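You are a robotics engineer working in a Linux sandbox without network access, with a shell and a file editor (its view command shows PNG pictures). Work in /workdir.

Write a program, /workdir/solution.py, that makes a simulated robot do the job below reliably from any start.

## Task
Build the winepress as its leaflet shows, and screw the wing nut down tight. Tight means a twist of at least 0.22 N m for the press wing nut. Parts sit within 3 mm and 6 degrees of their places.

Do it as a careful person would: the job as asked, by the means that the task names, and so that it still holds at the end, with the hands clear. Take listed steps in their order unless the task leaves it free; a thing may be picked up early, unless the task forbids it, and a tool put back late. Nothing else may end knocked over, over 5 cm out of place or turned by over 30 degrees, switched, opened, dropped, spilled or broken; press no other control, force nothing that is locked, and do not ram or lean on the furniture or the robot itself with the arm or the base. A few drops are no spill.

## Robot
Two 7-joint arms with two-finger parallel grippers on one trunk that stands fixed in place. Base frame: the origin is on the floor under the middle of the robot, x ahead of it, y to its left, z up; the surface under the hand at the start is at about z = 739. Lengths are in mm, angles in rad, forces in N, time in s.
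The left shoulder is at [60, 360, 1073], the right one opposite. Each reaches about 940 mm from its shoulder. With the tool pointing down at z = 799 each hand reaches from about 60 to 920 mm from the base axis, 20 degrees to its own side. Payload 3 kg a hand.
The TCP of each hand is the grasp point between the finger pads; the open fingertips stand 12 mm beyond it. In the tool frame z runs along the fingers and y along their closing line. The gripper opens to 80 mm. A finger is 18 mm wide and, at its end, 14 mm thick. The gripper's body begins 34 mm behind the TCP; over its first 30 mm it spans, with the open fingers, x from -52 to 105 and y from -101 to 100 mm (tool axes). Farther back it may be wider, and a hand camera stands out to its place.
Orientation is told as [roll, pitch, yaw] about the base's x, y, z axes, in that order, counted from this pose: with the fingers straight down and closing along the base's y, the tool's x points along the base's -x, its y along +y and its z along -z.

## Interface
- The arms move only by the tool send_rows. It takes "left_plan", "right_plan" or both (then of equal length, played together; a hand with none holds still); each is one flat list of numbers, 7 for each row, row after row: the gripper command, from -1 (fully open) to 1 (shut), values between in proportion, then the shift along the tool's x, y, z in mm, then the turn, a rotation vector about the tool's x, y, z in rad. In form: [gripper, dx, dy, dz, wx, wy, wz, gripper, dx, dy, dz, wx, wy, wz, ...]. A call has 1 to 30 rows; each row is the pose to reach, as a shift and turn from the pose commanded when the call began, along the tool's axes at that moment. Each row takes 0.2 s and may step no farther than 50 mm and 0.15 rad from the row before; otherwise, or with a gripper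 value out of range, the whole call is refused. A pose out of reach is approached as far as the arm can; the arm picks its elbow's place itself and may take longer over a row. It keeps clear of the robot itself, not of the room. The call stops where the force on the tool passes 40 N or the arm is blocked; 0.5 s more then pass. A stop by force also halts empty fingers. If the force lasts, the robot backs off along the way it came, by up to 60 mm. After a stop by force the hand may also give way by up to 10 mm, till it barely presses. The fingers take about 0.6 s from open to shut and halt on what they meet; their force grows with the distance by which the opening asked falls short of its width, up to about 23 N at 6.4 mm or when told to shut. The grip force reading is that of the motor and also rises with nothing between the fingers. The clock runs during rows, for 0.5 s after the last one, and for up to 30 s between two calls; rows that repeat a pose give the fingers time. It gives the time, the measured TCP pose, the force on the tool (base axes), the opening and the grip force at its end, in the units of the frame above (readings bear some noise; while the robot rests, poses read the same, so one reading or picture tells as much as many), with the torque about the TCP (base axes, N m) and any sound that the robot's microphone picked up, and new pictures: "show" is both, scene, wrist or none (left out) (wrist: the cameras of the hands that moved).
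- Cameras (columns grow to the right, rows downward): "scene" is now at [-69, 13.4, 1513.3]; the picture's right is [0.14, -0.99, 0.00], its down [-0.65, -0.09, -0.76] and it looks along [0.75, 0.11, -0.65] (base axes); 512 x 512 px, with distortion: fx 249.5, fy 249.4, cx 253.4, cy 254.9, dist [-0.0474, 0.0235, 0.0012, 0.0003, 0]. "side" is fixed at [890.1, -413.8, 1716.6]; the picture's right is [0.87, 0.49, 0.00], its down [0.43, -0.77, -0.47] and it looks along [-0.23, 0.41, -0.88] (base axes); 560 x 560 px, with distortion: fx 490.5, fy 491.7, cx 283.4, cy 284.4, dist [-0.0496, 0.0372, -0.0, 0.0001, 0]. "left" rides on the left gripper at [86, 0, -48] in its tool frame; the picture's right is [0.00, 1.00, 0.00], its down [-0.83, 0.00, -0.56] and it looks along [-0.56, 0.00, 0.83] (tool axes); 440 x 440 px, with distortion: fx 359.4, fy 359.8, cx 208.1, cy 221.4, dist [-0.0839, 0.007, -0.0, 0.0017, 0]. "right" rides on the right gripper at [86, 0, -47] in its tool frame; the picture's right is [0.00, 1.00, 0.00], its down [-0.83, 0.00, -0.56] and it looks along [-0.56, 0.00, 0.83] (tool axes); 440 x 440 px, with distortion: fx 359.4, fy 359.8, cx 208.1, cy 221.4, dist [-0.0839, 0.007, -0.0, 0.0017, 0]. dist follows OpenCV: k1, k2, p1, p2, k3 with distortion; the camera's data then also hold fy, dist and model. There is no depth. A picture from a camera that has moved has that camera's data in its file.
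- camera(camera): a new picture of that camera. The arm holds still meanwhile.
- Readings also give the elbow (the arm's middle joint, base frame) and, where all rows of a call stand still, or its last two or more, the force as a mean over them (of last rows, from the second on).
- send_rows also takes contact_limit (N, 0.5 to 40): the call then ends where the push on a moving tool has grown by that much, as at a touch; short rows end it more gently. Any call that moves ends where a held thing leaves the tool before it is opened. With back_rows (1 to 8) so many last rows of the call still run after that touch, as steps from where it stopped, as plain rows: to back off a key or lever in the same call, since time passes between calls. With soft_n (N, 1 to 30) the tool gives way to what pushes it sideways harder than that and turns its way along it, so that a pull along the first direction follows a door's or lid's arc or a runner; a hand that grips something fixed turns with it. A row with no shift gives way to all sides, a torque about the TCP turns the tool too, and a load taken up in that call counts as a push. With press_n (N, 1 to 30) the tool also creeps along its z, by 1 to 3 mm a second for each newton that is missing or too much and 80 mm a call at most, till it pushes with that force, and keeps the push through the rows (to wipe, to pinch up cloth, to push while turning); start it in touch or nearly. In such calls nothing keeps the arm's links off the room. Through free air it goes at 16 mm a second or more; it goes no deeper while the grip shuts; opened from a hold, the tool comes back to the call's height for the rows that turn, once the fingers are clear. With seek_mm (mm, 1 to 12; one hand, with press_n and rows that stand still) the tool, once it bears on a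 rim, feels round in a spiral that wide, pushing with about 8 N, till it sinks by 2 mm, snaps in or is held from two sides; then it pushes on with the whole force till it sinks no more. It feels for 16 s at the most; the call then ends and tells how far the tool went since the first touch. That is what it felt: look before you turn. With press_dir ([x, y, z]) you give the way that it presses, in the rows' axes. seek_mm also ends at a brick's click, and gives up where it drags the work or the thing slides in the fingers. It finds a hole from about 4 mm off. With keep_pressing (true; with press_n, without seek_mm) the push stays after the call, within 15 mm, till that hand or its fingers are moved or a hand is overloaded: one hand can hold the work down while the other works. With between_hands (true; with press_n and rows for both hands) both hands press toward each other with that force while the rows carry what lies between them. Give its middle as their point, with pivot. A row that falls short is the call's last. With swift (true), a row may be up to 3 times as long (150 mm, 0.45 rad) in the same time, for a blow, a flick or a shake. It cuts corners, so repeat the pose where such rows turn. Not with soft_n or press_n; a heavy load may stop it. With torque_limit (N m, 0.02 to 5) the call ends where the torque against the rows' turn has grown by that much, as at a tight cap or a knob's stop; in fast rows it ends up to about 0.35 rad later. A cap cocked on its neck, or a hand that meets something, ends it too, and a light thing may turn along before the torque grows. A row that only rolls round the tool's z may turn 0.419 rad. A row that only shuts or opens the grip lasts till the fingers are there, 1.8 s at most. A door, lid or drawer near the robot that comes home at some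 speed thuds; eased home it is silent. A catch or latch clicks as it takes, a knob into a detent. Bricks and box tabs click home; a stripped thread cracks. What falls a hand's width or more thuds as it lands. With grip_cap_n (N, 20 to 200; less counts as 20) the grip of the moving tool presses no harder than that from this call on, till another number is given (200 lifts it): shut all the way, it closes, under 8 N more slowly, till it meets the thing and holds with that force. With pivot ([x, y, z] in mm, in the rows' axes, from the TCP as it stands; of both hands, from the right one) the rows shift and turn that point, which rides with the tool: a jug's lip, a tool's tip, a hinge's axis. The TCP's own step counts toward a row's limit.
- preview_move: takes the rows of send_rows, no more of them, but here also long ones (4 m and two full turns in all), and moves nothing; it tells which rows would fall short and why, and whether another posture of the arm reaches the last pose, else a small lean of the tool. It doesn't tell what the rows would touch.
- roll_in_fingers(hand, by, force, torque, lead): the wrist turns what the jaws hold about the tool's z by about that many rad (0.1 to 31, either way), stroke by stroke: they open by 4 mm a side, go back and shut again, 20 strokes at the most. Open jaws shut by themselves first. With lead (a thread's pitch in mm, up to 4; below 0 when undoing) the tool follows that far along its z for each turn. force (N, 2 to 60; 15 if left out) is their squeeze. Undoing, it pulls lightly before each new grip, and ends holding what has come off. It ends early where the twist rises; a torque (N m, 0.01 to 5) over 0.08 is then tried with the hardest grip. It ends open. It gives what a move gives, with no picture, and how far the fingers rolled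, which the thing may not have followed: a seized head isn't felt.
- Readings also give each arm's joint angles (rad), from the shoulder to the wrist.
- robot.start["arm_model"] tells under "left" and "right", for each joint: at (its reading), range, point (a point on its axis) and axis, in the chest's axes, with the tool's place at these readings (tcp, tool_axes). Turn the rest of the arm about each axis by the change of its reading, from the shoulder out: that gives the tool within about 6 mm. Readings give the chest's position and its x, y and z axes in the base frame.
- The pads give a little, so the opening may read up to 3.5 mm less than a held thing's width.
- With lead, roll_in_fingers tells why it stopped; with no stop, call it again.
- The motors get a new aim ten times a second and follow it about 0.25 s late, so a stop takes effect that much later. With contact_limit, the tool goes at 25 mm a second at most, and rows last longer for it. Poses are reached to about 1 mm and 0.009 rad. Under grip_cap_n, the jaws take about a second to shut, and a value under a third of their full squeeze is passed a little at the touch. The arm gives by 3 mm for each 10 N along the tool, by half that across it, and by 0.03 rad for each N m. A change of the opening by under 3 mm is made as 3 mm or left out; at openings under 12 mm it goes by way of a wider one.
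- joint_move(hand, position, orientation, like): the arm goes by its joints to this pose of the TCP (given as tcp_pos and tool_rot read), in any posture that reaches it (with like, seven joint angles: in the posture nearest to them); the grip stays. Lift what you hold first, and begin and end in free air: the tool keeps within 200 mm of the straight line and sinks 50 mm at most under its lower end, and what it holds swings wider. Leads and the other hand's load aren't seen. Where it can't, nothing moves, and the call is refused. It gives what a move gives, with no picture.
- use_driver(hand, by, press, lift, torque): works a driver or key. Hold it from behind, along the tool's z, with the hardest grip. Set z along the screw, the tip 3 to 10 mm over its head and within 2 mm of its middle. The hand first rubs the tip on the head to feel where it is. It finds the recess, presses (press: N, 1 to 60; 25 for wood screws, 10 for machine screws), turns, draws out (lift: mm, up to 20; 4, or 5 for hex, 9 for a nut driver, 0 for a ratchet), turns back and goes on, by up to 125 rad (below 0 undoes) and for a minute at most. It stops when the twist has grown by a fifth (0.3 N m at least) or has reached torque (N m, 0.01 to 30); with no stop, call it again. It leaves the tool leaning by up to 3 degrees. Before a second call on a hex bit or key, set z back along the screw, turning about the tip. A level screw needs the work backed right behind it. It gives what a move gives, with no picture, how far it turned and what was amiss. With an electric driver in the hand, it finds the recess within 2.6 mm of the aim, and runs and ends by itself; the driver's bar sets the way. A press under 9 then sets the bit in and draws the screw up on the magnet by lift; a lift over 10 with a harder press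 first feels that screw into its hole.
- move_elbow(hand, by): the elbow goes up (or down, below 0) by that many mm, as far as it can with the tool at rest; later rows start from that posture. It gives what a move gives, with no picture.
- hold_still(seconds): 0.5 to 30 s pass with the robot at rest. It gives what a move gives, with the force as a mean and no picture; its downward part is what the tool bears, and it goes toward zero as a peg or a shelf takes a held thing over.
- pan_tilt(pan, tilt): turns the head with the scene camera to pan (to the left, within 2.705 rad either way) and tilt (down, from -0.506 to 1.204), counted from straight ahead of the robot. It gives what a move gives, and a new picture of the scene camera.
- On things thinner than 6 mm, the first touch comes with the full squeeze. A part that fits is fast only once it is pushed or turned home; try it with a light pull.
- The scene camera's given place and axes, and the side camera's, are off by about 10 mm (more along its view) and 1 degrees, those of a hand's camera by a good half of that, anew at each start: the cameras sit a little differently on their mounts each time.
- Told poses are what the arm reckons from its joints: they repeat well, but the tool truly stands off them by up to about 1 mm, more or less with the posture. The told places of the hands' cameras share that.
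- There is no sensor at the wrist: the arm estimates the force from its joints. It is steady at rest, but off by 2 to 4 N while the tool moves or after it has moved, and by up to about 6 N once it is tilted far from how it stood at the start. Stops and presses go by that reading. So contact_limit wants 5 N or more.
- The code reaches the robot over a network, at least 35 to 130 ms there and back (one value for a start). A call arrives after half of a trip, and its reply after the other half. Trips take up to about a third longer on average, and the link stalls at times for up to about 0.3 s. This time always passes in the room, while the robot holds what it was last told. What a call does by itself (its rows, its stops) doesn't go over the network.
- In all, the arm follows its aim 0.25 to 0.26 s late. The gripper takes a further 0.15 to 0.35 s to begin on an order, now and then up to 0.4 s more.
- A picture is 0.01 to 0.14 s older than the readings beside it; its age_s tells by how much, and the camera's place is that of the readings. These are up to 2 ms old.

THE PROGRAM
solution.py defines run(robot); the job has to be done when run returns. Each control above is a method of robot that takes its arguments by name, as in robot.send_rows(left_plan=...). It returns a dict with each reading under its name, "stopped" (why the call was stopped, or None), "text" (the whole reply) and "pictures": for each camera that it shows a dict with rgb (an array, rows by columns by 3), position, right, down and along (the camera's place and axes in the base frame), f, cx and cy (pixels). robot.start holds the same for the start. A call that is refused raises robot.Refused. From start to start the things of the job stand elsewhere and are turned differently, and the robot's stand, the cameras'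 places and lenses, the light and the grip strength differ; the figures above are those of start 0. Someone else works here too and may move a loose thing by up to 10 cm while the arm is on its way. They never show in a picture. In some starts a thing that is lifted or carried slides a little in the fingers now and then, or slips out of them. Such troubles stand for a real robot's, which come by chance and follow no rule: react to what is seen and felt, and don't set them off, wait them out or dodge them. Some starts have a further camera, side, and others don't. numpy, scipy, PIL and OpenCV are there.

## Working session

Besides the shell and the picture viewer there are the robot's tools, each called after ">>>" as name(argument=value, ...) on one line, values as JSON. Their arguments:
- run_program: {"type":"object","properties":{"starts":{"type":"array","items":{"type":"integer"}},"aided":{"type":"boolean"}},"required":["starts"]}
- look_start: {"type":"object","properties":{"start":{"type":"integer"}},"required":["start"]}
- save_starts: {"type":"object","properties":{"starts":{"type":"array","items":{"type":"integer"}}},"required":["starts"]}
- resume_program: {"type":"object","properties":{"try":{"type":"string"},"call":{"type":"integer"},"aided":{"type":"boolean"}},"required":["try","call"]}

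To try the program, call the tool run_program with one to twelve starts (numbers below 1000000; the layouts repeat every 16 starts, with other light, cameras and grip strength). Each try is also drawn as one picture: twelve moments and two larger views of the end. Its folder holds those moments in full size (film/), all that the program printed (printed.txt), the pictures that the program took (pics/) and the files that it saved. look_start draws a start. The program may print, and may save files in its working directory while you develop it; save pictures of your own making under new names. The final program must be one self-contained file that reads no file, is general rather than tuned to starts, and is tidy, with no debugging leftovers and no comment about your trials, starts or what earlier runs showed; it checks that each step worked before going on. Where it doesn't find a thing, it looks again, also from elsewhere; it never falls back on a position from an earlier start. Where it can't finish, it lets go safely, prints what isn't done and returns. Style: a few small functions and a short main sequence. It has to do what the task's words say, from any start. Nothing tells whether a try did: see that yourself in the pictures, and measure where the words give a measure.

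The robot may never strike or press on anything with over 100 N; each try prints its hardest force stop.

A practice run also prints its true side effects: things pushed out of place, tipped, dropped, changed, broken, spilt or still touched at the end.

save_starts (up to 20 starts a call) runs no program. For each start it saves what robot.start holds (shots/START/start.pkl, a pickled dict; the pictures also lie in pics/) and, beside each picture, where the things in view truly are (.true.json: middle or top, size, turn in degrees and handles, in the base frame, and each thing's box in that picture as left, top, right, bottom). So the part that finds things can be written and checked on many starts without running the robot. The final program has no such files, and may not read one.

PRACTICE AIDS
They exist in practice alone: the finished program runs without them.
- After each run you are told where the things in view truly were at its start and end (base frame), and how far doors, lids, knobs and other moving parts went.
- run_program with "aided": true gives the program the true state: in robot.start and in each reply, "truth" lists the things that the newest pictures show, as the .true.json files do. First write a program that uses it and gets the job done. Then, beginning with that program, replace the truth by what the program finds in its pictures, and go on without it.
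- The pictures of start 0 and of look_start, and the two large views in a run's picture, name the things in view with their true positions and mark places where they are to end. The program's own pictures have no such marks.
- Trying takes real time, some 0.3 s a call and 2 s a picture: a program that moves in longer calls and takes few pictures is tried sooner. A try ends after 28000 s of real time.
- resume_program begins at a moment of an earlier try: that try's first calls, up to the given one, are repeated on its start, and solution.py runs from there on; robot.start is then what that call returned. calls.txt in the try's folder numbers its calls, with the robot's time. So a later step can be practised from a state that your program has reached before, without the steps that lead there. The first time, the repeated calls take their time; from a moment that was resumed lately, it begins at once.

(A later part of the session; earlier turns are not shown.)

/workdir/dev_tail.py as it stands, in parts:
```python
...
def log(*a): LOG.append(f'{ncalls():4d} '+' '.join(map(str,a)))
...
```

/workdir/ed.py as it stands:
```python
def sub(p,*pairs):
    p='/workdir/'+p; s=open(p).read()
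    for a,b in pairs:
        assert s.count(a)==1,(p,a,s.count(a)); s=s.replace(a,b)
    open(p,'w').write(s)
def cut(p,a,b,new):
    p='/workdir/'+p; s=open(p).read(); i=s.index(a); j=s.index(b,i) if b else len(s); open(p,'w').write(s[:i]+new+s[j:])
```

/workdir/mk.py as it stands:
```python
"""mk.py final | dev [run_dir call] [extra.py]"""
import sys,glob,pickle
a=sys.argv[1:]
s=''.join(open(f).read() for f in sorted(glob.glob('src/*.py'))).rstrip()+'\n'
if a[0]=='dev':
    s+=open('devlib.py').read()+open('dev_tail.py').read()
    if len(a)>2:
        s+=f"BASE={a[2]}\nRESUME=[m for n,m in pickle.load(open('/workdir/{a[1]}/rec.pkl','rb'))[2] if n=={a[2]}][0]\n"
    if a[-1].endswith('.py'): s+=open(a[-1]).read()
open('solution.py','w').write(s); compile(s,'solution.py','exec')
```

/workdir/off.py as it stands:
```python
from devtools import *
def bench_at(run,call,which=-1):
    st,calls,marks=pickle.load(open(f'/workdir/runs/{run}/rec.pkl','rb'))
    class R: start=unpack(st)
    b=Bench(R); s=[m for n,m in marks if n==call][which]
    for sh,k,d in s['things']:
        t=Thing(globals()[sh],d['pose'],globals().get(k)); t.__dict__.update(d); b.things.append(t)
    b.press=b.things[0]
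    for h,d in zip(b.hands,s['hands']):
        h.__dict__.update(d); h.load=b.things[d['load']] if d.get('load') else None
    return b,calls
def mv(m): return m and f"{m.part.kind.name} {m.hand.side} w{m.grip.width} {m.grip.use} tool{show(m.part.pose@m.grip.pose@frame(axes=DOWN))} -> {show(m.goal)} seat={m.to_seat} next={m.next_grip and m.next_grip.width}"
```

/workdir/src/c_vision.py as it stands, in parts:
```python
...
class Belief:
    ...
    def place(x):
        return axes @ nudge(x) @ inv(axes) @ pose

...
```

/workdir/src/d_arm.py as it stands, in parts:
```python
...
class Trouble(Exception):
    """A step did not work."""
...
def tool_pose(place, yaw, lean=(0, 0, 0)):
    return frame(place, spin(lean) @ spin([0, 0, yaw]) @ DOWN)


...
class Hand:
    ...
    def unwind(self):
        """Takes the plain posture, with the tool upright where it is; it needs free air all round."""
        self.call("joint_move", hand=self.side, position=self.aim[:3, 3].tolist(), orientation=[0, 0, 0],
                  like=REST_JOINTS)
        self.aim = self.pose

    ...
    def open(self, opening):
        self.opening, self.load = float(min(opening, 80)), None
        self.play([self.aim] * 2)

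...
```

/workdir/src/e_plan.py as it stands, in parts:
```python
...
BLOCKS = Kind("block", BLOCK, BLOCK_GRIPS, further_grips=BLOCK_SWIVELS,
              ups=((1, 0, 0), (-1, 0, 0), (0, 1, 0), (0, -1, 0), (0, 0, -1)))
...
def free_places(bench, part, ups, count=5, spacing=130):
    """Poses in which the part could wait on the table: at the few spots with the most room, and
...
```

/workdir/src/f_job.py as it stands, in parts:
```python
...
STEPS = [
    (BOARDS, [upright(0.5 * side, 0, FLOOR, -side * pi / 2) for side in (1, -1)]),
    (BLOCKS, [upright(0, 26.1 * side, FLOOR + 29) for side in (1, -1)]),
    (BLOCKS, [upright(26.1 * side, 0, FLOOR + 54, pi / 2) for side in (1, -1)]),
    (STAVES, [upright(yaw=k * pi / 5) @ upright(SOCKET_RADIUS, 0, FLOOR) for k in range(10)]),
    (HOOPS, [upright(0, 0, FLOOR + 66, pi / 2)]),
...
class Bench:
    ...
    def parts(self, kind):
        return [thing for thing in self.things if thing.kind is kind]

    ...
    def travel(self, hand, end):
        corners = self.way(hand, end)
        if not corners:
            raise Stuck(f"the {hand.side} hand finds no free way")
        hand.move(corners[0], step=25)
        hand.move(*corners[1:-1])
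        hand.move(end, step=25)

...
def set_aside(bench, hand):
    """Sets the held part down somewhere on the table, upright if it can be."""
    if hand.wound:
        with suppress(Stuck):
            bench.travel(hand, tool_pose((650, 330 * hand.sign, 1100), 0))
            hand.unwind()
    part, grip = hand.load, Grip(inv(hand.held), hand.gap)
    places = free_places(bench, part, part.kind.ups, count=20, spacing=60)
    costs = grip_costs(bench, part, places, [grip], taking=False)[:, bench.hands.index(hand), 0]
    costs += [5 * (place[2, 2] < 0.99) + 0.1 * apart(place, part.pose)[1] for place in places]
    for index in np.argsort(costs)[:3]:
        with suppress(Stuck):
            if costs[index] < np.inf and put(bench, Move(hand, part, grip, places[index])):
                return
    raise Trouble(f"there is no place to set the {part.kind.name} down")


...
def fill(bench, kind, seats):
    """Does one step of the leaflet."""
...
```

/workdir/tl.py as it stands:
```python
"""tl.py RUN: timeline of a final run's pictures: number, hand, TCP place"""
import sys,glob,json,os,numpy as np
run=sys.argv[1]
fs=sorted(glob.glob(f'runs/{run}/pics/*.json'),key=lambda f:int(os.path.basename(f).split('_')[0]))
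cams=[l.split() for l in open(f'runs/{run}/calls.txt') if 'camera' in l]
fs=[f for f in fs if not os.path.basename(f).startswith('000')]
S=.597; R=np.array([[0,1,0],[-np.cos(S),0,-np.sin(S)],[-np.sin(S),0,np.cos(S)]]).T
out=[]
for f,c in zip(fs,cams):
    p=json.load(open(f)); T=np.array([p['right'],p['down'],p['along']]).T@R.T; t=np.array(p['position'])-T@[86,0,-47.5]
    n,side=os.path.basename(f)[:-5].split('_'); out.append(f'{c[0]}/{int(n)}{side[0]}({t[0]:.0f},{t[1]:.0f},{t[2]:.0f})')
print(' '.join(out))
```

```bash
cd /workdir && grep -v "   fit" runs/056_start214/log.txt | cut -c1-200; python - <<'E'
import pickle,numpy as np
st,calls,marks=pickle.load(open('runs/056_start214/rec.pkl','rb'))
n=[int(l.split()[0]) for l in open('runs/056_start214/log.txt') if 'HANDED' in l]
for k in n:
  for i in range(k-11,k+12):
    r=calls[i][2]
    print(i+1,calls[i][0],r if isinstance(r,tuple) else (r.get('t'),r.get('left_joint angles'),r.get('left_tcp_pos'),r.get('left_finger_gap')))
E
```

```text
  24 calib left (0.9 3.2 5.5) [718.2 100.4 738.2 y0 l0.0,0.1]
  49 calib right (-1.7 5.0 1.8) [720.6 101.2 739.8 y-0 l0.0,0.1]
  50 things False PRE(718 100) RAC(760 -59) RAC(695 278) LEA(909 -130) HOO(732 452) BLO(777 -234) BLO(779 -281) BLO(828 -158) BLO(795 -364) PLA(934 381) NUT(668 -368)
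 141 things False PRE(718 100) RAC(695 278) RAC(760 -59) LEA(909 -130) HOO(732 452) BLO(778 -235) BLO(779 -281) BLO(828 -158) BLO(795 -364) PLA(934 381) NUT(668 -368)
 165 HUNT block 4 0.86 [798.8 -354.7 750.2 y-12 l87.8,-20.0] 10
 165 RELOCATED (795.5 -369.3 750.2) [] []
 165 blocks [777.6 -234.5 739.0 y1 l-0.0,0.1] [779.4 -280.8 739.0 y-2 l0.0,0.1] [828.0 -158.0 739.0 y-31 l0.1,0.0] [798.8 -354.7 750.2 y-12 l87.8,-20.0]
 166 left (0.35 -0.59 -0.59 2.58 -0.36 1.09 0.00)
 166 MOVE block right w30 tilt -0.00 RELAY [798.8 -354.7 750.2 y-12 l87.8,-20.0] -> [620.0 0.0 1000.0 y172 l-40.3,-8.1]
 180    gap 29.4 force 19.8
 198 HANDED right -> left 19.8
 198 ASIDE
 210    held 0.86 (0.6 -0.5 0.6) (-0.1 -0.8 0.3)
 213    held 0.89 (0.1 0.4 0.4) (-0.0 0.1 0.0)
 216    held 0.88 (-0.0 0.1 -0.0) (-0.0 -0.1 -0.0)
 217    play left dict_keys(['contact_limit']) stopped in row 6 (left hand): the force on the tool changed by as much as w err (-1.5 1.3 3.3) F (1.1 -1.7 0.4) z 760.4
 217    set_in -0.9
 222    stands [588.3 501.0 738.2 y0 l-0.2,0.2]
 222 MOVE block right w20.2 tilt 0.30  [779.4 -280.8 739.0 y-2 l0.0,0.1] -> [718.4 74.3 823.2 y0 l0.0,0.1]
 226 UNWIND left (2.02 0.67 -2.38 2.56 0.49 1.15 -0.70) (-0.35 -0.49 0.06 2.59 0.03 1.04 -0.31) None
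 244    gap 19.5 force 19.8
 253    held 0.79 (-1.0 -0.5 0.9) (-0.1 -2.7 0.2)
 256    held 0.83 (0.1 0.1 -0.1) (0.0 0.0 0.0)
 262    set_in -0.3
 267    stands [0.5 -26.7 84.6 y0 l0.0,-0.8]
 267 MOVE block right w20.2 tilt 0.30  [777.6 -234.5 739.0 y1 l-0.0,0.1] -> [718.2 126.5 823.2 y0 l0.0,0.1]
 278    gap 19.8 force 20.3
 287    held 0.84 (0.3 -0.3 -0.2) (0.0 -0.4 0.4)
 293    set_in -0.3
 298    stands [0.7 26.3 84.5 y1 l-0.1,-0.5]
 298 EMPTY_HANDS None
188 camera (None, None, None, None)
189 send_rows (759.8, [2.344, -0.508, -1.906, 2.354, -0.716, -0.108, -2.208], [578.4, 32.2, 1028.5], 34.6)
190 send_rows (760.8, [2.349, -0.506, -1.913, 2.356, -0.716, -0.11, -2.208], [578.2, 32.4, 1027.4], 34.6)
191 send_rows (761.8, [2.34, -0.518, -1.904, 2.356, -0.716, -0.108, -2.208], [577.7, 32.1, 1027.4], 34.6)
192 send_rows (762.9, [2.346, -0.508, -1.909, 2.358, -0.716, -0.119, -2.206], [577.5, 32.1, 1028.7], 34.6)
193 send_rows (763.8, [2.349, -0.504, -1.911, 2.358, -0.716, -0.112, -2.206], [577.4, 32.2, 1027.5], 34.6)
194 send_rows (766.3, [2.539, -0.511, -2.08, 2.299, -0.693, -0.148, -2.208], [589.2, 14.6, 1009.6], 34.6)
195 send_rows (767.7, [2.539, -0.511, -2.08, 2.299, -0.691, -0.148, -2.208], [589.2, 14.6, 1009.7], 19.8)
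196 send_rows (768.9, [2.539, -0.511, -2.08, 2.299, -0.693, -0.148, -2.208], [589.2, 14.6, 1009.6], 19.8)
197 send_rows (770.5, [2.539, -0.511, -2.08, 2.299, -0.693, -0.148, -2.208], [589.2, 14.5, 1009.6], 19.8)
198 send_rows (774.5, [2.541, -0.511, -2.082, 2.297, -0.693, -0.148, -2.208], [589.2, 14.2, 1009.4], 19.8)
199 send_rows (775.5, [2.541, -0.511, -2.082, 2.297, -0.693, -0.148, -2.208], [589.2, 14.3, 1009.5], 19.8)
200 send_rows (781.1, [2.173, -0.208, -2.049, 1.861, -0.204, 1.189, 0.195], [648.4, 329.9, 1100.6], 19.5)
201 send_rows (782.2, [2.173, -0.208, -2.049, 1.861, -0.204, 1.189, 0.194], [648.4, 329.9, 1100.5], 19.5)
202 joint_move ('refused', 'it found no way there; nothing moved')
203 send_rows (784.0, [2.173, -0.208, -2.049, 1.861, -0.204, 1.189, 0.194], [648.4, 329.9, 1100.5], 19.5)
204 send_rows (786.6, [2.272, -0.726, -2.435, 1.854, -0.583, 1.101, 0.141], [614.5, 500.6, 825.3], 19.5)
205 send_rows (787.6, [2.285, -0.775, -2.452, 1.845, -0.618, 1.073, 0.159], [614.3, 500.5, 801.8], 19.5)
206 hold_still (788.7, [2.285, -0.775, -2.452, 1.845, -0.616, 1.073, 0.159], [614.3, 500.6, 801.9], 19.5)
207 camera (None, None, None, None)
208 send_rows (790.3, [2.269, -0.845, -2.44, 1.826, -0.684, 1.059, 0.194], [614.3, 500.9, 776.9], 19.5)
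209 hold_still (791.4, [2.269, -0.845, -2.44, 1.826, -0.684, 1.059, 0.194], [614.4, 500.9, 776.9], 19.5)
210 camera (None, None, None, None)
```

```bash
cd /workdir && grep -n "joint_move" runs/056_start214/calls.txt; sed -n '458,468p' runs/056_start214/calls.txt; cat > solution.py <<'E'
import numpy as np
def run(robot):
    s = robot.start
    print(s["left_joint angles"], s["left_tcp_pos"], s["left_finger_gap"])
    print([ (j["at"], j["range"]) for j in s["arm_model"]["left"]["joints"]] if "arm_model" in s and "joints" in s["arm_model"]["left"] else s.get("arm_model",{}).get("left"))
    flipped=[2.173, -0.208, -2.049, 1.861, -0.204, 1.189, 0.194]
    def jm(p,like):
        try:
            r=robot.joint_move(hand="left",position=p,orientation=[0,0,0],**({"like":like} if like else {}))
            print("ok ",p,like,r["t"],r["left_joint angles"],r["left_tcp_pos"],r["left_finger_gap"],r["stopped"]); return True
        except robot.Refused as e:
            print("refused",p,like,e)
    P=[650,330,1100]
    R=[-0.29,-0.5,0,2.55,0,1.1,-0.29]
    for p,like in ((P,R),([650.,330.,1101.],R),([560,400,1100],R),(P,[0,0.15,0,1.86,0,1.2,0]),([700,400,1060],R),([700,400,1060],[0,0.3,0,1.7,0,1.2,0]),([430,470,1060],R)):
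        if jm(p,like): jm(P,flipped)
E
```

```text
429:429 693.4 s joint_move
488:488 814.9 s joint_move
458 767.7 s send_rows
459 768.9 s send_rows
460 770.5 s send_rows
461 774.5 s send_rows
462 775.5 s send_rows
463 781.1 s send_rows
464 782.2 s send_rows
465 784.0 s send_rows
466 786.6 s send_rows
467 787.6 s send_rows
468 788.7 s hold_still
```

>>> resume_program(try="056_start214", call=464)

```text
start 214: the program ran to its end; ended at 802 s after 9 calls; force stops 0; side effects: gp block is still touched; picture: runs/057_start214/film.png
truly, at the start (base frame, mm): press stave middle [597.0, 287.0, 798.0], turned -6.0 degrees; press stave middle [646.0, 282.0, 798.0], turned -6.0 degrees; press stave middle [696.0, 277.0, 798.0], turned -6.0 degrees; press stave middle [746.0, 272.0, 798.0], turned -6.0 degrees; press stave middle [796.0, 267.0, 798.0], turned -6.0 degrees; press stave middle [661.0, -51.0, 798.0], turned -5.0 degrees; press stave middle [711.0, -56.0, 798.0], turned -5.0 degrees; press stave middle [760.0, -60.0, 798.0], turned -5.0 degrees; press stave middle [810.0, -64.0, 798.0], turned -5.0 degrees; press stave middle [860.0, -69.0, 798.0], turned -5.0 degrees; press hoop middle [734.0, 451.0, 747.0], turned 1.0 degrees; half moon board middle [592.0, -228.0, 756.0], turned -84.0 degrees; half moon board middle [669.0, -214.0, 756.0], turned -88.0 degrees; notched press block middle [828.0, -159.0, 754.0], turned -31.0 degrees; notched press block middle [777.0, -235.0, 754.0], turned 1.0 degrees; notched press block middle [779.0, -282.0, 754.0], turned -2.0 degrees
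truly, at the end (base frame, mm): press stave middle [597.0, 287.0, 798.0], turned -6.0 degrees; press stave middle [646.0, 282.0, 798.0], turned -6.0 degrees; press stave middle [696.0, 277.0, 798.0], turned -6.0 degrees; press stave middle [746.0, 272.0, 798.0], turned -6.0 degrees; press stave middle [796.0, 267.0, 798.0], turned -6.0 degrees; press stave middle [661.0, -51.0, 798.0], turned -5.0 degrees; press stave middle [711.0, -56.0, 798.0], turned -5.0 degrees; press stave middle [760.0, -60.0, 798.0], turned -5.0 degrees; press stave middle [810.0, -64.0, 798.0], turned -5.0 degrees; press stave middle [860.0, -69.0, 798.0], turned -5.0 degrees; press hoop middle [734.0, 451.0, 747.0], turned 1.0 degrees; half moon board middle [690.0, 100.0, 812.0], turned 90.0 degrees; half moon board middle [750.0, 100.0, 812.0], turned -90.0 degrees; notched press block middle [828.0, -159.0, 754.0], turned -31.0 degrees; notched press block middle [777.0, -235.0, 754.0], turned 1.0 degrees; notched press block middle [779.0, -282.0, 754.0], turned -2.0 degrees
[2.164, -0.215, -2.037, 1.857, -0.211, 1.19, 0.197] [648.9, 330.4, 1100.7] 19.5
{'at': [0.17523, -0.11118, 0.11554, 2.04727, 0.01309, 1.20463, 0.28693], 'range': [[-2.86234, 2.86234], [-1.72788, 1.72788], [-2.86234, 2.86234], [0.10472, 3.03687], [-2.86234, 2.86234], [-0.57596, 3.12414], [-3.64774, 2.07694]], 'point': [[60.0, 360.0, 0.0], [60.0, 360.0, 0.0], [25.5, 366.1, 314.0], [104.0, 342.6, 323.1], [476.1, 232.3, 262.8], [476.1, 232.3, 262.8], [560.6, 207.6, 155.8]], 'axis': [[0.0, 0.0, -1.0], [0.1743, 0.9847, 0.0], [0.1093, -0.0194, -0.9938], [0.2859, 0.9582, 0.0128], [-0.8961, 0.2626, 0.3578], [0.2815, 0.9596, 0.0005], [-0.0004, -0.0005, 1.0]], 'slides': [False, False, False, False, False, False, False], 'tcp':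 [560.6, 207.6, 55.8], 'tool_axes': [[-1.0, -0.0016, -0.0004], [-0.0016, 1.0, 0.0005], [0.0004, 0.0005, -1.0]]}
refused [650, 330, 1100] [-0.29, -0.5, 0, 2.55, 0, 1.1, -0.29] it found no way there; nothing moved
refused [650.0, 330.0, 1101.0] [-0.29, -0.5, 0, 2.55, 0, 1.1, -0.29] it found no way there; nothing moved
ok  [560, 400, 1100] [-0.29, -0.5, 0, 2.55, 0, 1.1, -0.29] 787.1 [-0.101, -0.157, 0.021, 2.175, 0.0, 1.124, -0.079] [560.4, 400.2, 1099.7] 19.5 None
ok  [650, 330, 1100] [2.173, -0.208, -2.049, 1.861, -0.204, 1.189, 0.194] 791.5 [2.094, -0.258, -1.951, 1.854, -0.253, 1.196, 0.227] [650.2, 330.0, 1100.6] 19.5 None
refused [650, 330, 1100] [0, 0.15, 0, 1.86, 0, 1.2, 0] it found no way there; nothing moved
refused [700, 400, 1060] [-0.29, -0.5, 0, 2.55, 0, 1.1, -0.29] it found no way there; nothing moved
refused [700, 400, 1060] [0, 0.3, 0, 1.7, 0, 1.2, 0] it found no way there; nothing moved
ok  [430, 470, 1060] [-0.29, -0.5, 0, 2.55, 0, 1.1, -0.29] 796.7 [-0.342, -0.487, 0.051, 2.59, 0.026, 1.035, -0.316] [430.2, 470.2, 1059.8] 19.5 None
ok  [650, 330, 1100] [2.173, -0.208, -2.049, 1.861, -0.204, 1.189, 0.194] 801.4 [2.105, -0.257, -1.958, 1.852, -0.257, 1.201, 0.229] [650.0, 329.9, 1100.0] 19.5 None
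```

```bash
cd /workdir && cat > solution.py <<'E'
import numpy as np
def run(robot):
    R=[-0.29,-0.5,0,2.55,0,1.1,-0.29]
    def jm(hand,p,like):
        try:
            r=robot.joint_move(hand=hand,position=p,orientation=[0,0,0],like=like)
            print("ok ",hand,p,like[:3],r["t"],r[hand+"_joint angles"],r[hand+"_tcp_pos"],r[hand+"_finger_gap"],r["stopped"]); return True
        except robot.Refused as e:
            print("refused",hand,p,like[:3],e)
    rows=[v for k in (1,2,3,4,4) for v in (1,20*k,17.5*k,0,0,0,0)]
    r=robot.send_rows(left_plan=rows); print(r["left_joint angles"],r["left_tcp_pos"])
    jm("left",[570,400,1100],R)
    for hand,sg in (("left",1),("right",-1)):
        P=[570,400*sg,1100]
        for like in ([2.3,-0.4,-2.2,2.1,-0.3,1.2,0],[-2.4,-0.4,2.2,2.1,0.3,1.2,0],[-2.4,0.3,2.3,2.1,-0.2,1.2,0],[2.3,0.3,-2.3,2.1,0.2,1.2,0],[-1.1,0.6,1.2,2.1,0.6,1.2,0],[1.1,0.6,-1.2,2.1,-0.6,1.2,0]):
            if jm(hand,P,like): jm(hand,P,R)
E
```

```text
(no output)
```

>>> resume_program(try="056_start214", call=464)

```text
start 214: the program ran to its end; ended at 850 s after 24 calls; force stops 0; side effects: gp block is still touched; picture: runs/058_start214/film.png
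truly, at the start (base frame, mm): press stave middle [597.0, 287.0, 798.0], turned -6.0 degrees; press stave middle [646.0, 282.0, 798.0], turned -6.0 degrees; press stave middle [696.0, 277.0, 798.0], turned -6.0 degrees; press stave middle [746.0, 272.0, 798.0], turned -6.0 degrees; press stave middle [796.0, 267.0, 798.0], turned -6.0 degrees; press stave middle [661.0, -51.0, 798.0], turned -5.0 degrees; press stave middle [711.0, -56.0, 798.0], turned -5.0 degrees; press stave middle [760.0, -60.0, 798.0], turned -5.0 degrees; press stave middle [810.0, -64.0, 798.0], turned -5.0 degrees; press stave middle [860.0, -69.0, 798.0], turned -5.0 degrees; press hoop middle [734.0, 451.0, 747.0], turned 1.0 degrees; half moon board middle [592.0, -228.0, 756.0], turned -84.0 degrees; half moon board middle [669.0, -214.0, 756.0], turned -88.0 degrees; notched press block middle [828.0, -159.0, 754.0], turned -31.0 degrees; notched press block middle [777.0, -235.0, 754.0], turned 1.0 degrees; notched press block middle [779.0, -282.0, 754.0], turned -2.0 degrees
truly, at the end (base frame, mm): press stave middle [597.0, 287.0, 798.0], turned -6.0 degrees; press stave middle [646.0, 282.0, 798.0], turned -6.0 degrees; press stave middle [696.0, 277.0, 798.0], turned -6.0 degrees; press stave middle [746.0, 272.0, 798.0], turned -6.0 degrees; press stave middle [796.0, 267.0, 798.0], turned -6.0 degrees; press stave middle [661.0, -51.0, 798.0], turned -5.0 degrees; press stave middle [711.0, -56.0, 798.0], turned -5.0 degrees; press stave middle [760.0, -60.0, 798.0], turned -5.0 degrees; press stave middle [810.0, -64.0, 798.0], turned -5.0 degrees; press stave middle [860.0, -69.0, 798.0], turned -5.0 degrees; press hoop middle [734.0, 451.0, 747.0], turned 1.0 degrees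; half moon board middle [690.0, 100.0, 812.0], turned 90.0 degrees; half moon board middle [750.0, 100.0, 812.0], turned -90.0 degrees; notched press block middle [828.0, -159.0, 754.0], turned -31.0 degrees; notched press block middle [777.0, -235.0, 754.0], turned 1.0 degrees; notched press block middle [779.0, -282.0, 754.0], turned -2.0 degrees
570, 400, 1100] [-2.4, -0.4, 2.2] it found no way there; nothing moved
ok  left [570, 400, 1100] [-2.4, 0.3, 2.3] 793.5 [-2.22, 0.223, 2.199, 2.136, -0.197, 1.15, 0.072] [569.6, 399.6, 1100.2] 19.5 None
refused left [570, 400, 1100] [-0.29, -0.5, 0] it found no way there; nothing moved
ok  left [570, 400, 1100] [2.3, 0.3, -2.3] 801.9 [2.11, 0.215, -2.241, 2.14, 0.185, 1.14, -0.222] [569.9, 400.0, 1100.3] 19.5 None
refused left [570, 400, 1100] [-0.29, -0.5, 0] it found no way there; nothing moved
refused left [570, 400, 1100] [-1.1, 0.6, 1.2] it found no way there; nothing moved
ok  left [570, 400, 1100] [1.1, 0.6, -1.2] 805.7 [0.48, -0.152, -0.534, 2.142, -0.084, 1.129, -0.012] [570.3, 399.6, 1100.7] 19.5 None
ok  left [570, 400, 1100] [-0.29, -0.5, 0] 807.5 [-0.11, -0.129, 0.03, 2.143, 0.005, 1.126, -0.08] [570.4, 400.5, 1100.2] 19.5 None
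ok  right [570, -400, 1100] [2.3, -0.4, -2.2] 813.3 [1.888, 0.297, -2.051, 2.135, 0.286, 1.161, -0.295] [570.3, -399.9, 1099.4] 39.5 None
ok  right [570, -400, 1100] [-0.29, -0.5, 0] 817.5 [-0.044, -0.129, -0.033, 2.143, -0.002, 1.129, -0.075] [569.9, -399.8, 1099.7] 39.5 None
ok  right [570, -400, 1100] [-2.4, -0.4, 2.2] 821.6 [-2.018, 0.309, 2.026, 2.131, -0.3, 1.169, 0.15] [570.4, -400.4, 1099.5] 39.5 None
ok  right [570, -400, 1100] [-0.29, -0.5, 0] 825.6 [-0.15, -0.129, 0.07, 2.142, 0.007, 1.129, -0.082] [570.1, -400.2, 1099.8] 39.5 None
ok  right [570, -400, 1100] [-2.4, 0.3, 2.3] 829.9 [-2.217, 0.223, 2.196, 2.135, -0.199, 1.148, 0.072] [570.4, -400.2, 1099.9] 39.5 None
ok  right [570, -400, 1100] [-0.29, -0.5, 0] 834.4 [-0.15, -0.129, 0.07, 2.142, 0.009, 1.129, -0.084] [569.5, -400.0, 1100.1] 39.5 None
ok  right [570, -400, 1100] [2.3, 0.3, -2.3] 839.0 [2.117, 0.209, -2.248, 2.138, 0.18, 1.147, -0.218] [569.3, -400.3, 1100.3] 39.5 None
ok  right [570, -400, 1100] [-0.29, -0.5, 0] 843.5 [-0.073, -0.129, -0.003, 2.145, -0.002, 1.124, -0.08] [569.9, -400.1, 1100.1] 39.5 None
ok  right [570, -400, 1100] [-1.1, 0.6, 1.2] 845.1 [-0.588, -0.147, 0.489, 2.143, 0.075, 1.127, -0.141] [569.9, -400.2, 1100.1] 39.5 None
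ok  right [570, -400, 1100] [-0.29, -0.5, 0] 846.7 [-0.141, -0.129, 0.061, 2.145, 0.007, 1.124, -0.089] [570.1, -400.1, 1099.4] 39.5 None
ok  right [570, -400, 1100] [1.1, 0.6, -1.2] 848.5 [0.471, -0.15, -0.525, 2.143, -0.084, 1.129, -0.017] [570.3, -399.9, 1100.1] 39.5 None
ok  right [570, -400, 1100] [-0.29, -0.5, 0] 850.3 [-0.086, -0.131, 0.007, 2.143, 0.0, 1.126, -0.082] [570.0, -400.0, 1100.2] 39.5 None
```

```bash
cd /workdir && head -12 runs/058_start214/printed.txt; grep -l "joint_move was refused" runs/*/log.txt; python - <<'E'
import glob,pickle
n={'left':[0,0],'right':[0,0]}
for f in sorted(glob.glob('runs/0[2-5]*/rec.pkl')):
    try: st,calls,marks=pickle.load(open(f,'rb'))
    except Exception: continue
    for c in calls:
        if c[0]=='joint_move':
            n[c[1]['hand']][isinstance(c[2],tuple)]+=1
            if isinstance(c[2],tuple): print(f,c[1],c[2])
print(n)
E
```

```text
[2.039, 0.25, -2.18, 2.145, 0.22, 1.145, -0.244] [568.4, 399.5, 1100.9]
refused left [570, 400, 1100] [-0.29, -0.5, 0] it found no way there; nothing moved
ok  left [570, 400, 1100] [2.3, -0.4, -2.2] 784.8 [1.969, 0.264, -2.117, 2.14, 0.246, 1.15, -0.264] [569.8, 399.8, 1100.2] 19.5 None
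refused left [570, 400, 1100] [-0.29, -0.5, 0] it found no way there; nothing moved
refused left [570, 400, 1100] [-2.4, -0.4, 2.2] it found no way there; nothing moved
ok  left [570, 400, 1100] [-2.4, 0.3, 2.3] 793.5 [-2.22, 0.223, 2.199, 2.136, -0.197, 1.15, 0.072] [569.6, 399.6, 1100.2] 19.5 None
refused left [570, 400, 1100] [-0.29, -0.5, 0] it found no way there; nothing moved
ok  left [570, 400, 1100] [2.3, 0.3, -2.3] 801.9 [2.11, 0.215, -2.241, 2.14, 0.185, 1.14, -0.222] [569.9, 400.0, 1100.3] 19.5 None
refused left [570, 400, 1100] [-0.29, -0.5, 0] it found no way there; nothing moved
refused left [570, 400, 1100] [-1.1, 0.6, 1.2] it found no way there; nothing moved
ok  left [570, 400, 1100] [1.1, 0.6, -1.2] 805.7 [0.48, -0.152, -0.534, 2.142, -0.084, 1.129, -0.012] [570.3, 399.6, 1100.7] 19.5 None
ok  left [570, 400, 1100] [-0.29, -0.5, 0] 807.5 [-0.11, -0.129, 0.03, 2.143, 0.005, 1.126, -0.08] [570.4, 400.5, 1100.2] 19.5 None
runs/056_start214/rec.pkl {'hand': 'left', 'position': [650.0, 330.0, 1100.0], 'orientation': [0, 0, 0], 'like': [-0.29, -0.5, 0.0, 2.55, 0.0, 1.1, -0.29]} ('refused', 'it found no way there; nothing moved')
{'left': [48, 1], 'right': [16, 0]}
```

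```bash
cd /workdir && cp old/src_ctx10/d_arm.py src/d_arm.py && python - <<'E'
from ed import sub
sub('src/f_job.py',('''    if hand.wound:
        with suppress(Stuck):
            bench.travel(hand, tool_pose((650, 330 * hand.sign, 1100), 0))
            hand.unwind()
''',''),
('''    """Sets the held part down somewhere on the table, upright if it can be."""
''','''    """Sets the held part down somewhere on the table, upright if it can be. An arm that is wound keeps
    to its own side, away from the shoulder's stop."""
'''),
('''for place in places]
    for index in np.argsort(costs)[:3]:''','''for place in places]
    costs += [0.012 * hand.wound * max(0, hand.sign * (hand.shoulder[1] - place[1, 3])) for place in places]
    for index in np.argsort(costs)[:3]:'''))
E
diff -r old/src_ctx10 src; python mk.py dev; cat > fp.py <<'E'
from off import *
import glob
for run in ['052_start%d'%k for k in range(70,80)]+['033_start%d'%k for k in (64,65,66,67,68,69)]:
    st,calls,marks=pickle.load(open(f'/workdir/runs/{run}/rec.pkl','rb'))
    out=[]
    for k in (0,3):
        b,_=bench_at(run,marks[k][0]); del _
        part=b.parts(BLOCKS)[0]
        pl=free_places(b,part,(),count=20,spacing=60)
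        ys=sorted({int(round(p[1,3],-1)) for p in pl})
        out.append(f'{ys[:3]}..{ys[-4:]}')
    print(run,*out)
E
python fp.py
```

```text
diff -r old/src_ctx10/f_job.py src/f_job.py
65c65
<         """Gets the other hand out of the way, and this one's arm into a posture with room to move."""
---
>         """Gets the other hand out of the way, and both arms into postures with room to move."""
67,69c67,70
<         if hand.wound:
<             self.park(hand)
<             hand.unwind()
---
>         for arm in self.hands:
>             if arm.wound:
>                 self.park(arm)
>                 arm.unwind()
347c348,349
<     """Sets the held part down somewhere on the table, upright if it can be."""
---
>     """Sets the held part down somewhere on the table, upright if it can be. An arm that is wound keeps
>     to its own side, away from the shoulder's stop."""
351a354
>     costs += [0.012 * hand.wound * max(0, hand.sign * (hand.shoulder[1] - place[1, 3])) for place in places]
052_start70 [-320, -300, -140]..[360, 380, 460, 500] [-360, -350, -320]..[360, 380, 460, 500]
052_start71 [-380, -280, -160]..[280, 360, 400, 480] [-320, -300, -280]..[280, 360, 400, 480]
052_start72 [-380, -360, -240]..[200, 360, 380, 460] [-380, -360, -280]..[200, 360, 380, 460]
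052_start73 [-380, -360, -350]..[200, 340, 360, 460] [-380, -360, -350]..[200, 340, 360, 460]
052_start74 [-300, -290, -280]..[340, 360, 460, 500] [-380, -370, -360]..[200, 340, 360, 460]
052_start75 [-380, -340, -160]..[360, 420, 480, 500] [-380, -350, -340]..[360, 420, 480, 500]
052_start76 [-40, -30, -20]..[360, 380, 480, 500] [-310, -300, -290]..[360, 380, 480, 500]
052_start77 [-380, -360, 0]..[340, 440, 480, 500] [-380, -360, -320]..[340, 440, 480, 500]
052_start78 [-380, -370, -300]..[380, 400, 460, 500] [-370, -300, -290]..[380, 400, 460, 500]
052_start79 [-380, -180, -160]..[200, 340, 380, 460] [-380, -290, -280]..[200, 340, 380, 460]
033_start64 [-380, -40, 0]..[340, 400, 420, 500] [-380, -300, -250]..[340, 400, 420, 500]
033_start65 [-280, -160, -20]..[380, 420, 480, 500] [-300, -240, -230]..[360, 380, 420, 480]
033_start66 [-300, -240, -220]..[240, 400, 460, 500] [-320, -300, -260]..[240, 400, 460, 500]
033_start67 [-360, -170, -40]..[280, 360, 380, 480] [-300, -220, -200]..[280, 360, 380, 480]
033_start68 [-320, -300, -160]..[300, 360, 380, 500] [-320, -300, -280]..[220, 300, 380, 500]
033_start69 [-380, -280, -270]..[200, 380, 440, 500] [-380, -280, -270]..[200, 380, 440, 500]
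```

```bash
cd /workdir && cat > xend.py <<'E'

def build(b,steps,_b=build):
    fill(b,*STEPS[1]); fill(b,*STEPS[2]); raise Trouble('test ends')
E
python mk.py dev runs/056_start214 166 xend.py; for r in 053_start21{0,1,2,3,5,6,7,8,9}; do echo "== $r"; python tl.py $r | tr ' ' '\n' | grep -E ',(98[6-9]|99[0-1])\)' | tr '\n' ' ' | cut -c1-900; echo; done
```

```text
== 053_start210
265/301r(762,-144,987) 270/307r(739,-203,988) 275/312r(785,-247,987) 280/317r(849,-178,987) 361/402l(674,59,988) 366/408l(660,121,989) 371/413l(713,157,989) 376/418l(765,80,989) 753/807l(674,59,988) 758/812l(661,122,988) 763/817l(713,156,988) 768/822l(765,79,988) 849/905l(675,59,988) 854/910l(660,122,988) 859/915l(714,157,988) 864/920l(765,80,988) 1108/1171l(674,60,988) 1113/1176l(660,122,988) 1118/1181l(714,157,988) 1123/1186l(765,79,988) 

== 053_start211
116/139r(538,-205,989) 121/144r(514,-264,988) 126/150r(560,-308,989) 131/155r(624,-241,989) 384/426r(715,-162,990) 389/431r(691,-222,989) 394/436r(737,-265,989) 399/441r(801,-197,990) 429/473r(573,-164,988) 434/478r(552,-224,988) 439/483r(600,-266,988) 444/488r(661,-194,988) 494/540l(674,57,989) 499/546l(660,119,989) 504/551l(713,155,989) 509/556l(765,77,989) 547/595l(799,293,989) 664/716l(780,235,988) 669/721l(749,291,988) 674/726l(791,341,988) 679/731l(862,280,988) 968/1026l(628,234,988) 973/1031l(598,290,988) 978/1036l(641,339,988) 983/1041l(710,277,988) 1019/1078l(675,58,988) 1024/1083l(662,121,989) 1029/1088l(714,156,988) 1034/1093l(767,79,988) 1113/1174l(675,58,988) 1118/1179l(660,121,988) 1123/1184l(714,156,988) 1128/1189l(766,79,989) 1394/1460l(675,58,988) 1399/1465l(661,120,988) 1404/1470l(714,156,988) 1409/1475l(766,78,988) 

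== 053_start212
319/358l(674,59,988) 324/364l(660,122,988) 329/369l(713,157,988) 334/374l(765,80,989) 434/479l(738,240,988) 439/484l(707,296,987) 444/489l(748,345,988) 449/494l(820,286,988) 518/566r(638,-46,988) 523/571r(627,-108,988) 528/576r(680,-142,988) 533/581r(729,-63,987) 779/834l(675,59,988) 784/839l(661,121,988) 789/844l(714,156,989) 794/849l(766,79,988) 903/961l(675,59,989) 908/966l(661,122,989) 913/971l(714,157,988) 918/976l(766,80,989) 1166/1230l(674,58,989) 1171/1235l(661,121,989) 1176/1240l(714,156,988) 1181/1245l(766,79,988) 

== 053_start213
142/169r(812,-192,987) 147/174r(783,-252,987) 152/180r(829,-301,987) 394/439l(674,58,987) 399/444l(660,119,988) 404/449l(713,155,988) 409/454l(765,78,988) 792/848l(675,58,988) 797/853l(661,120,988) 802/858l(714,156,988) 807/863l(766,79,988) 880/938l(674,58,988) 885/943l(660,120,988) 890/948l(713,156,988) 895/953l(765,79,989) 1153/1217l(675,57,989) 1158/1222l(660,120,988) 1163/1227l(713,155,988) 1168/1232l(765,78,988) 

== 053_start215
322/362l(675,59,987) 327/367l(661,120,988) 332/373l(714,156,988) 337/378l(766,79,988) 726/781l(675,59,988) 731/786l(661,121,988) 736/791l(714,156,988) 741/796l(766,79,988) 829/886l(676,58,988) 834/892l(661,121,988) 839/897l(714,156,988) 844/902l(767,79,988) 1102/1166l(675,58,989) 1107/1171l(661,120,988) 1112/1176l(714,157,988) 1117/1181l(767,79,989) 

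== 053_start216
197/230r(660,-187,988) 202/236r(635,-246,988) 207/241r(681,-290,988) 212/246r(746,-224,989) 320/361r(785,-184,989) 325/366r(758,-242,989) 330/371r(803,-287,989) 386/430l(672,60,990) 391/436l(659,122,989) 396/441l(712,158,989) 401/446l(764,81,990) 824/881l(673,60,988) 829/886l(659,122,988) 834/891l(712,159,988) 839/896l(764,81,988) 947/1007l(673,61,989) 952/1012l(659,122,988) 957/1017l(712,158,988) 962/1022l(764,81,988) 1260/1326l(674,59,988) 1265/1331l(659,122,988) 1270/1336l(712,158,988) 1275/1342l(764,81,988) 

== 053_start217
297/335l(675,58,988) 302/341l(661,120,989) 307/346l(714,156,988) 312/351l(766,79,988) 673/726l(676,59,988) 678/731l(661,121,988) 683/736l(714,156,987) 688/741l(766,80,988) 765/820l(675,58,988) 770/825l(660,121,988) 775/830l(714,156,988) 780/836l(766,79,989) 1031/1093l(676,58,988) 1036/1098l(661,120,988) 1041/1103l(715,156,988) 1046/1108l(767,80,989) 

== 053_start218
265/300r(775,-138,989) 270/305r(752,-198,988) 275/311r(800,-241,989) 330/370r(662,-176,989) 335/375r(638,-235,989) 340/380r(684,-279,989) 345/385r(749,-211,988) 369/411r(652,-173,989) 374/416r(628,-233,989) 379/421r(675,-276,989) 384/426r(739,-208,989) 413/457r(616,-175,989) 418/462r(593,-234,989) 423/467r(640,-277,988) 428/472r(703,-208,988) 456/501r(579,-195,988) 461/507r(555,-253,987) 466/512r(601,-298,987) 471/517r(666,-230,987) 515/563l(676,59,988) 520/568l(661,121,988) 525/573l(715,157,988) 530/578l(767,80,988) 916/973l(674,59,988) 921/978l(661,121,988) 926/983l(713,157,988) 931/988l(766,80,988) 1040/1099l(675,59,988) 1045/1104l(661,122,988) 1050/1109l(714,157,988) 1055/1114l(766,80,988) 1292/1356l(675,59,988) 1297/1361l(661,122,988) 1302/1366l(714,157,988) 1307/1371l(766,80,988) 

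== 053_start219
333/373l(675,58,988) 338/378l(661,120,988) 343/383l(714,156,988) 348/388l(766,78,988) 723/776l(630,215,988) 728/781l(603,273,988) 733/786l(647,320,988) 738/792l(715,256,988) 813/868l(676,58,988) 818/873l(662,121,988) 823/879l(715,156,988) 828/884l(766,79,988) 905/963l(675,59,989) 910/968l(661,121,988) 915/973l(714,156,988) 920/978l(766,79,988) 953/1012r(698,-227,989) 958/1017r(670,-284,989) 963/1022r(712,-331,989) 968/1027r(782,-270,989) 991/1051r(697,-206,989) 996/1056r(669,-264,989) 1001/1061r(714,-311,989) 1006/1066r(781,-247,989) 1106/1168r(702,-255,988) 1111/1173r(669,-312,989) 1116/1178r(710,-361,988) 1121/1183r(782,-302,988) 1421/1489l(676,57,989) 1426/1494l(661,120,988) 1431/1499l(714,155,988) 1436/1504l(767,79,988) 
```

>>> resume_program(try="056_start214", call=429)

```text
start 214: the program ran to its end; ended at 1181 s after 300 calls; force stops 0; side effects: none; picture: runs/059_start214/film.png
truly, at the start (base frame, mm): press stave middle [597.0, 287.0, 798.0], turned -6.0 degrees; press stave middle [646.0, 282.0, 798.0], turned -6.0 degrees; press stave middle [696.0, 277.0, 798.0], turned -6.0 degrees; press stave middle [746.0, 272.0, 798.0], turned -6.0 degrees; press stave middle [796.0, 267.0, 798.0], turned -6.0 degrees; press stave middle [661.0, -51.0, 798.0], turned -5.0 degrees; press stave middle [711.0, -56.0, 798.0], turned -5.0 degrees; press stave middle [760.0, -60.0, 798.0], turned -5.0 degrees; press stave middle [810.0, -64.0, 798.0], turned -5.0 degrees; press stave middle [860.0, -69.0, 798.0], turned -5.0 degrees; press hoop middle [734.0, 451.0, 747.0], turned 1.0 degrees; half moon board middle [592.0, -228.0, 756.0], turned -84.0 degrees; half moon board middle [669.0, -214.0, 756.0],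 turned -88.0 degrees; notched press block middle [828.0, -159.0, 754.0], turned -31.0 degrees; notched press block middle [777.0, -235.0, 754.0], turned 1.0 degrees; notched press block middle [779.0, -282.0, 754.0], turned -2.0 degrees
truly, at the end (base frame, mm): press stave middle [597.0, 287.0, 798.0], turned -6.0 degrees; press stave middle [646.0, 282.0, 798.0], turned -6.0 degrees; press stave middle [696.0, 277.0, 798.0], turned -6.0 degrees; press stave middle [746.0, 272.0, 798.0], turned -6.0 degrees; press stave middle [796.0, 267.0, 798.0], turned -6.0 degrees; press stave middle [661.0, -51.0, 798.0], turned -5.0 degrees; press stave middle [711.0, -56.0, 798.0], turned -5.0 degrees; press stave middle [760.0, -60.0, 798.0], turned -5.0 degrees; press stave middle [810.0, -64.0, 798.0], turned -5.0 degrees; press stave middle [860.0, -69.0, 798.0], turned -5.0 degrees; press hoop middle [734.0, 451.0, 747.0], turned 1.0 degrees; half moon board middle [690.0, 100.0, 812.0], turned 90.0 degrees; half moon board middle [750.0, 101.0, 812.0], turned -90.0 degrees; notched press block middle [746.0, 99.0, 864.0], turned -90.0 degrees; notched press block middle [720.0, 126.0, 839.0], turned 0.0 degrees; notched press block middle [720.0, 74.0, 839.0], turned 0.0 degrees
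The winepress is not finished: test ends.
```

```bash
cd /workdir && grep -v "   fit\|   held" runs/059_start214/log.txt | cut -c1-200; python - <<'E'
import pickle,numpy as np
st,calls,marks=pickle.load(open('runs/059_start214/rec.pkl','rb'))
n=[int(l.split()[0])-166 for l in open('runs/059_start214/log.txt') if 'HANDED' in l]
for k in n:
  for i in range(k-2,k+6):
    r=calls[i][2]
    print(i+1,calls[i][0],r if isinstance(r,tuple) else (r.get('t'),r.get('left_joint angles'),r.get('left_tcp_pos'),r.get('left_finger_gap')))
E
```

```text
 166 MOVE block right w30 tilt -0.00 RELAY [798.8 -354.7 750.2 y-12 l87.8,-20.0] -> [620.0 0.0 1000.0 y172 l-40.3,-8.1]
 184    gap 29.4 force 19.5
 202 HANDED right -> left 20.0
 202 ASIDE
 214    play left dict_keys(['contact_limit']) stopped in row 6 (left hand): the force on the tool changed by as much as w err (0.6 0.0 4.1) F (0.8 0.0 1.1) z 759.9
 214    set_in -0.2
 219    stands [730.8 459.9 738.8 y180 l-0.1,-0.3]
 219 MOVE block right w20.2 tilt 0.30  [779.4 -280.8 739.0 y-2 l0.0,0.1] -> [718.4 74.3 823.2 y0 l0.0,0.1]
 223 UNWIND left (1.80 0.84 -2.21 2.55 0.68 1.26 -0.86) (-0.34 -0.49 0.05 2.59 0.02 1.03 -0.31) None
 239    gap 19.5 force 19.1
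 253    set_in -0.6
 258    stands [0.3 -26.0 84.4 y-0 l-0.2,-0.3]
 258 MOVE block right w20.2 tilt 0.30  [777.6 -234.5 739.0 y1 l-0.0,0.1] -> [718.2 126.5 823.2 y0 l0.0,0.1]
 276    gap 20.0 force 20.3
 280 SLIPPED stopped in row 3 (right hand): the held thing left the tool; the commanded pose is now the measured one [690.4 125.4 919.1 y-177 l-6.0,163.0] 0.0
 307 HUNT block 4 0.78 [712.4 126.5 824.2 y1 l0.0,0.8] 14
 307 RELOCATED (712.6 126.5 839.2) [] []
 307 MOVE block left w20.2 tilt 0.30  [712.4 126.5 824.2 y1 l0.0,0.8] -> [718.2 126.5 823.2 y0 l0.0,0.1]
 311 UNWIND left (-1.15 -0.69 0.79 2.56 0.51 1.16 -0.72) (-0.35 -0.48 0.05 2.59 0.03 1.04 -0.32) None
 327    gap 20.0 force 20.2
 341    set_in -0.3
 346    stands [0.3 26.5 84.4 y-0 l0.1,-0.4]
 346 MOVE block left w20.2 tilt 0.30  [730.8 459.9 738.8 y180 l-0.1,-0.3] -> [692.3 100.3 848.2 y90 l0.0,0.1]
 364    gap 20.0 force 19.5
 382    set_in -0.6
 387    stands [-26.3 0.5 109.2 y90 l0.3,-0.2]
 387 MOVE block right w30 tilt 0.50 RELAY [828.0 -158.0 739.0 y-31 l0.1,0.0] -> [706.8 -228.0 739.0 y-31 l0.1,0.0]
 408    gap 29.6 force 4.9
 415    stands [707.9 -227.4 738.3 y-30 l0.3,0.2]
 415 MOVE block left w20.2 tilt 0.55  [707.9 -227.4 738.3 y-30 l0.3,0.2] -> [744.5 100.5 848.1 y-90 l0.0,0.1]
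 436    gap 20.0 force 20.0
 455    set_in -0.4
 460    stands [25.9 -0.7 109.0 y-90 l-0.5,-0.0]
 460 EMPTY_HANDS None
35 send_rows (775.1, [2.524, -0.525, -2.068, 2.295, -0.705, -0.138, -2.204], [589.5, 15.5, 1009.0], 20.0)
36 send_rows (779.2, [2.524, -0.525, -2.068, 2.295, -0.705, -0.138, -2.204], [589.5, 15.4, 1009.0], 20.0)
37 send_rows (781.1, [2.524, -0.525, -2.068, 2.295, -0.705, -0.138, -2.204], [589.5, 15.6, 1009.0], 20.0)
38 send_rows (784.5, [2.217, -0.778, -2.388, 1.951, -0.979, 0.461, -2.679], [704.3, 461.0, 835.7], 20.0)
39 send_rows (785.7, [2.26, -0.848, -2.449, 1.916, -1.056, 0.422, -2.628], [704.0, 460.9, 799.5], 20.0)
40 hold_still (786.8, [2.26, -0.848, -2.449, 1.918, -1.056, 0.422, -2.628], [704.1, 460.9, 799.5], 20.0)
41 camera (None, None, None, None)
42 send_rows (788.4, [2.29, -0.899, -2.489, 1.887, -1.107, 0.398, -2.595], [704.4, 460.9, 774.6], 20.0)
```

```bash
cd /workdir && awk 'length>120' src/*.py; python mk.py final && cp solution.py old/solution_060.py && mkdir -p old/src_ctx10b && cp src/*.py old/src_ctx10b/ && diff old/solution_053.py solution.py | wc -l
```

```text
20
```

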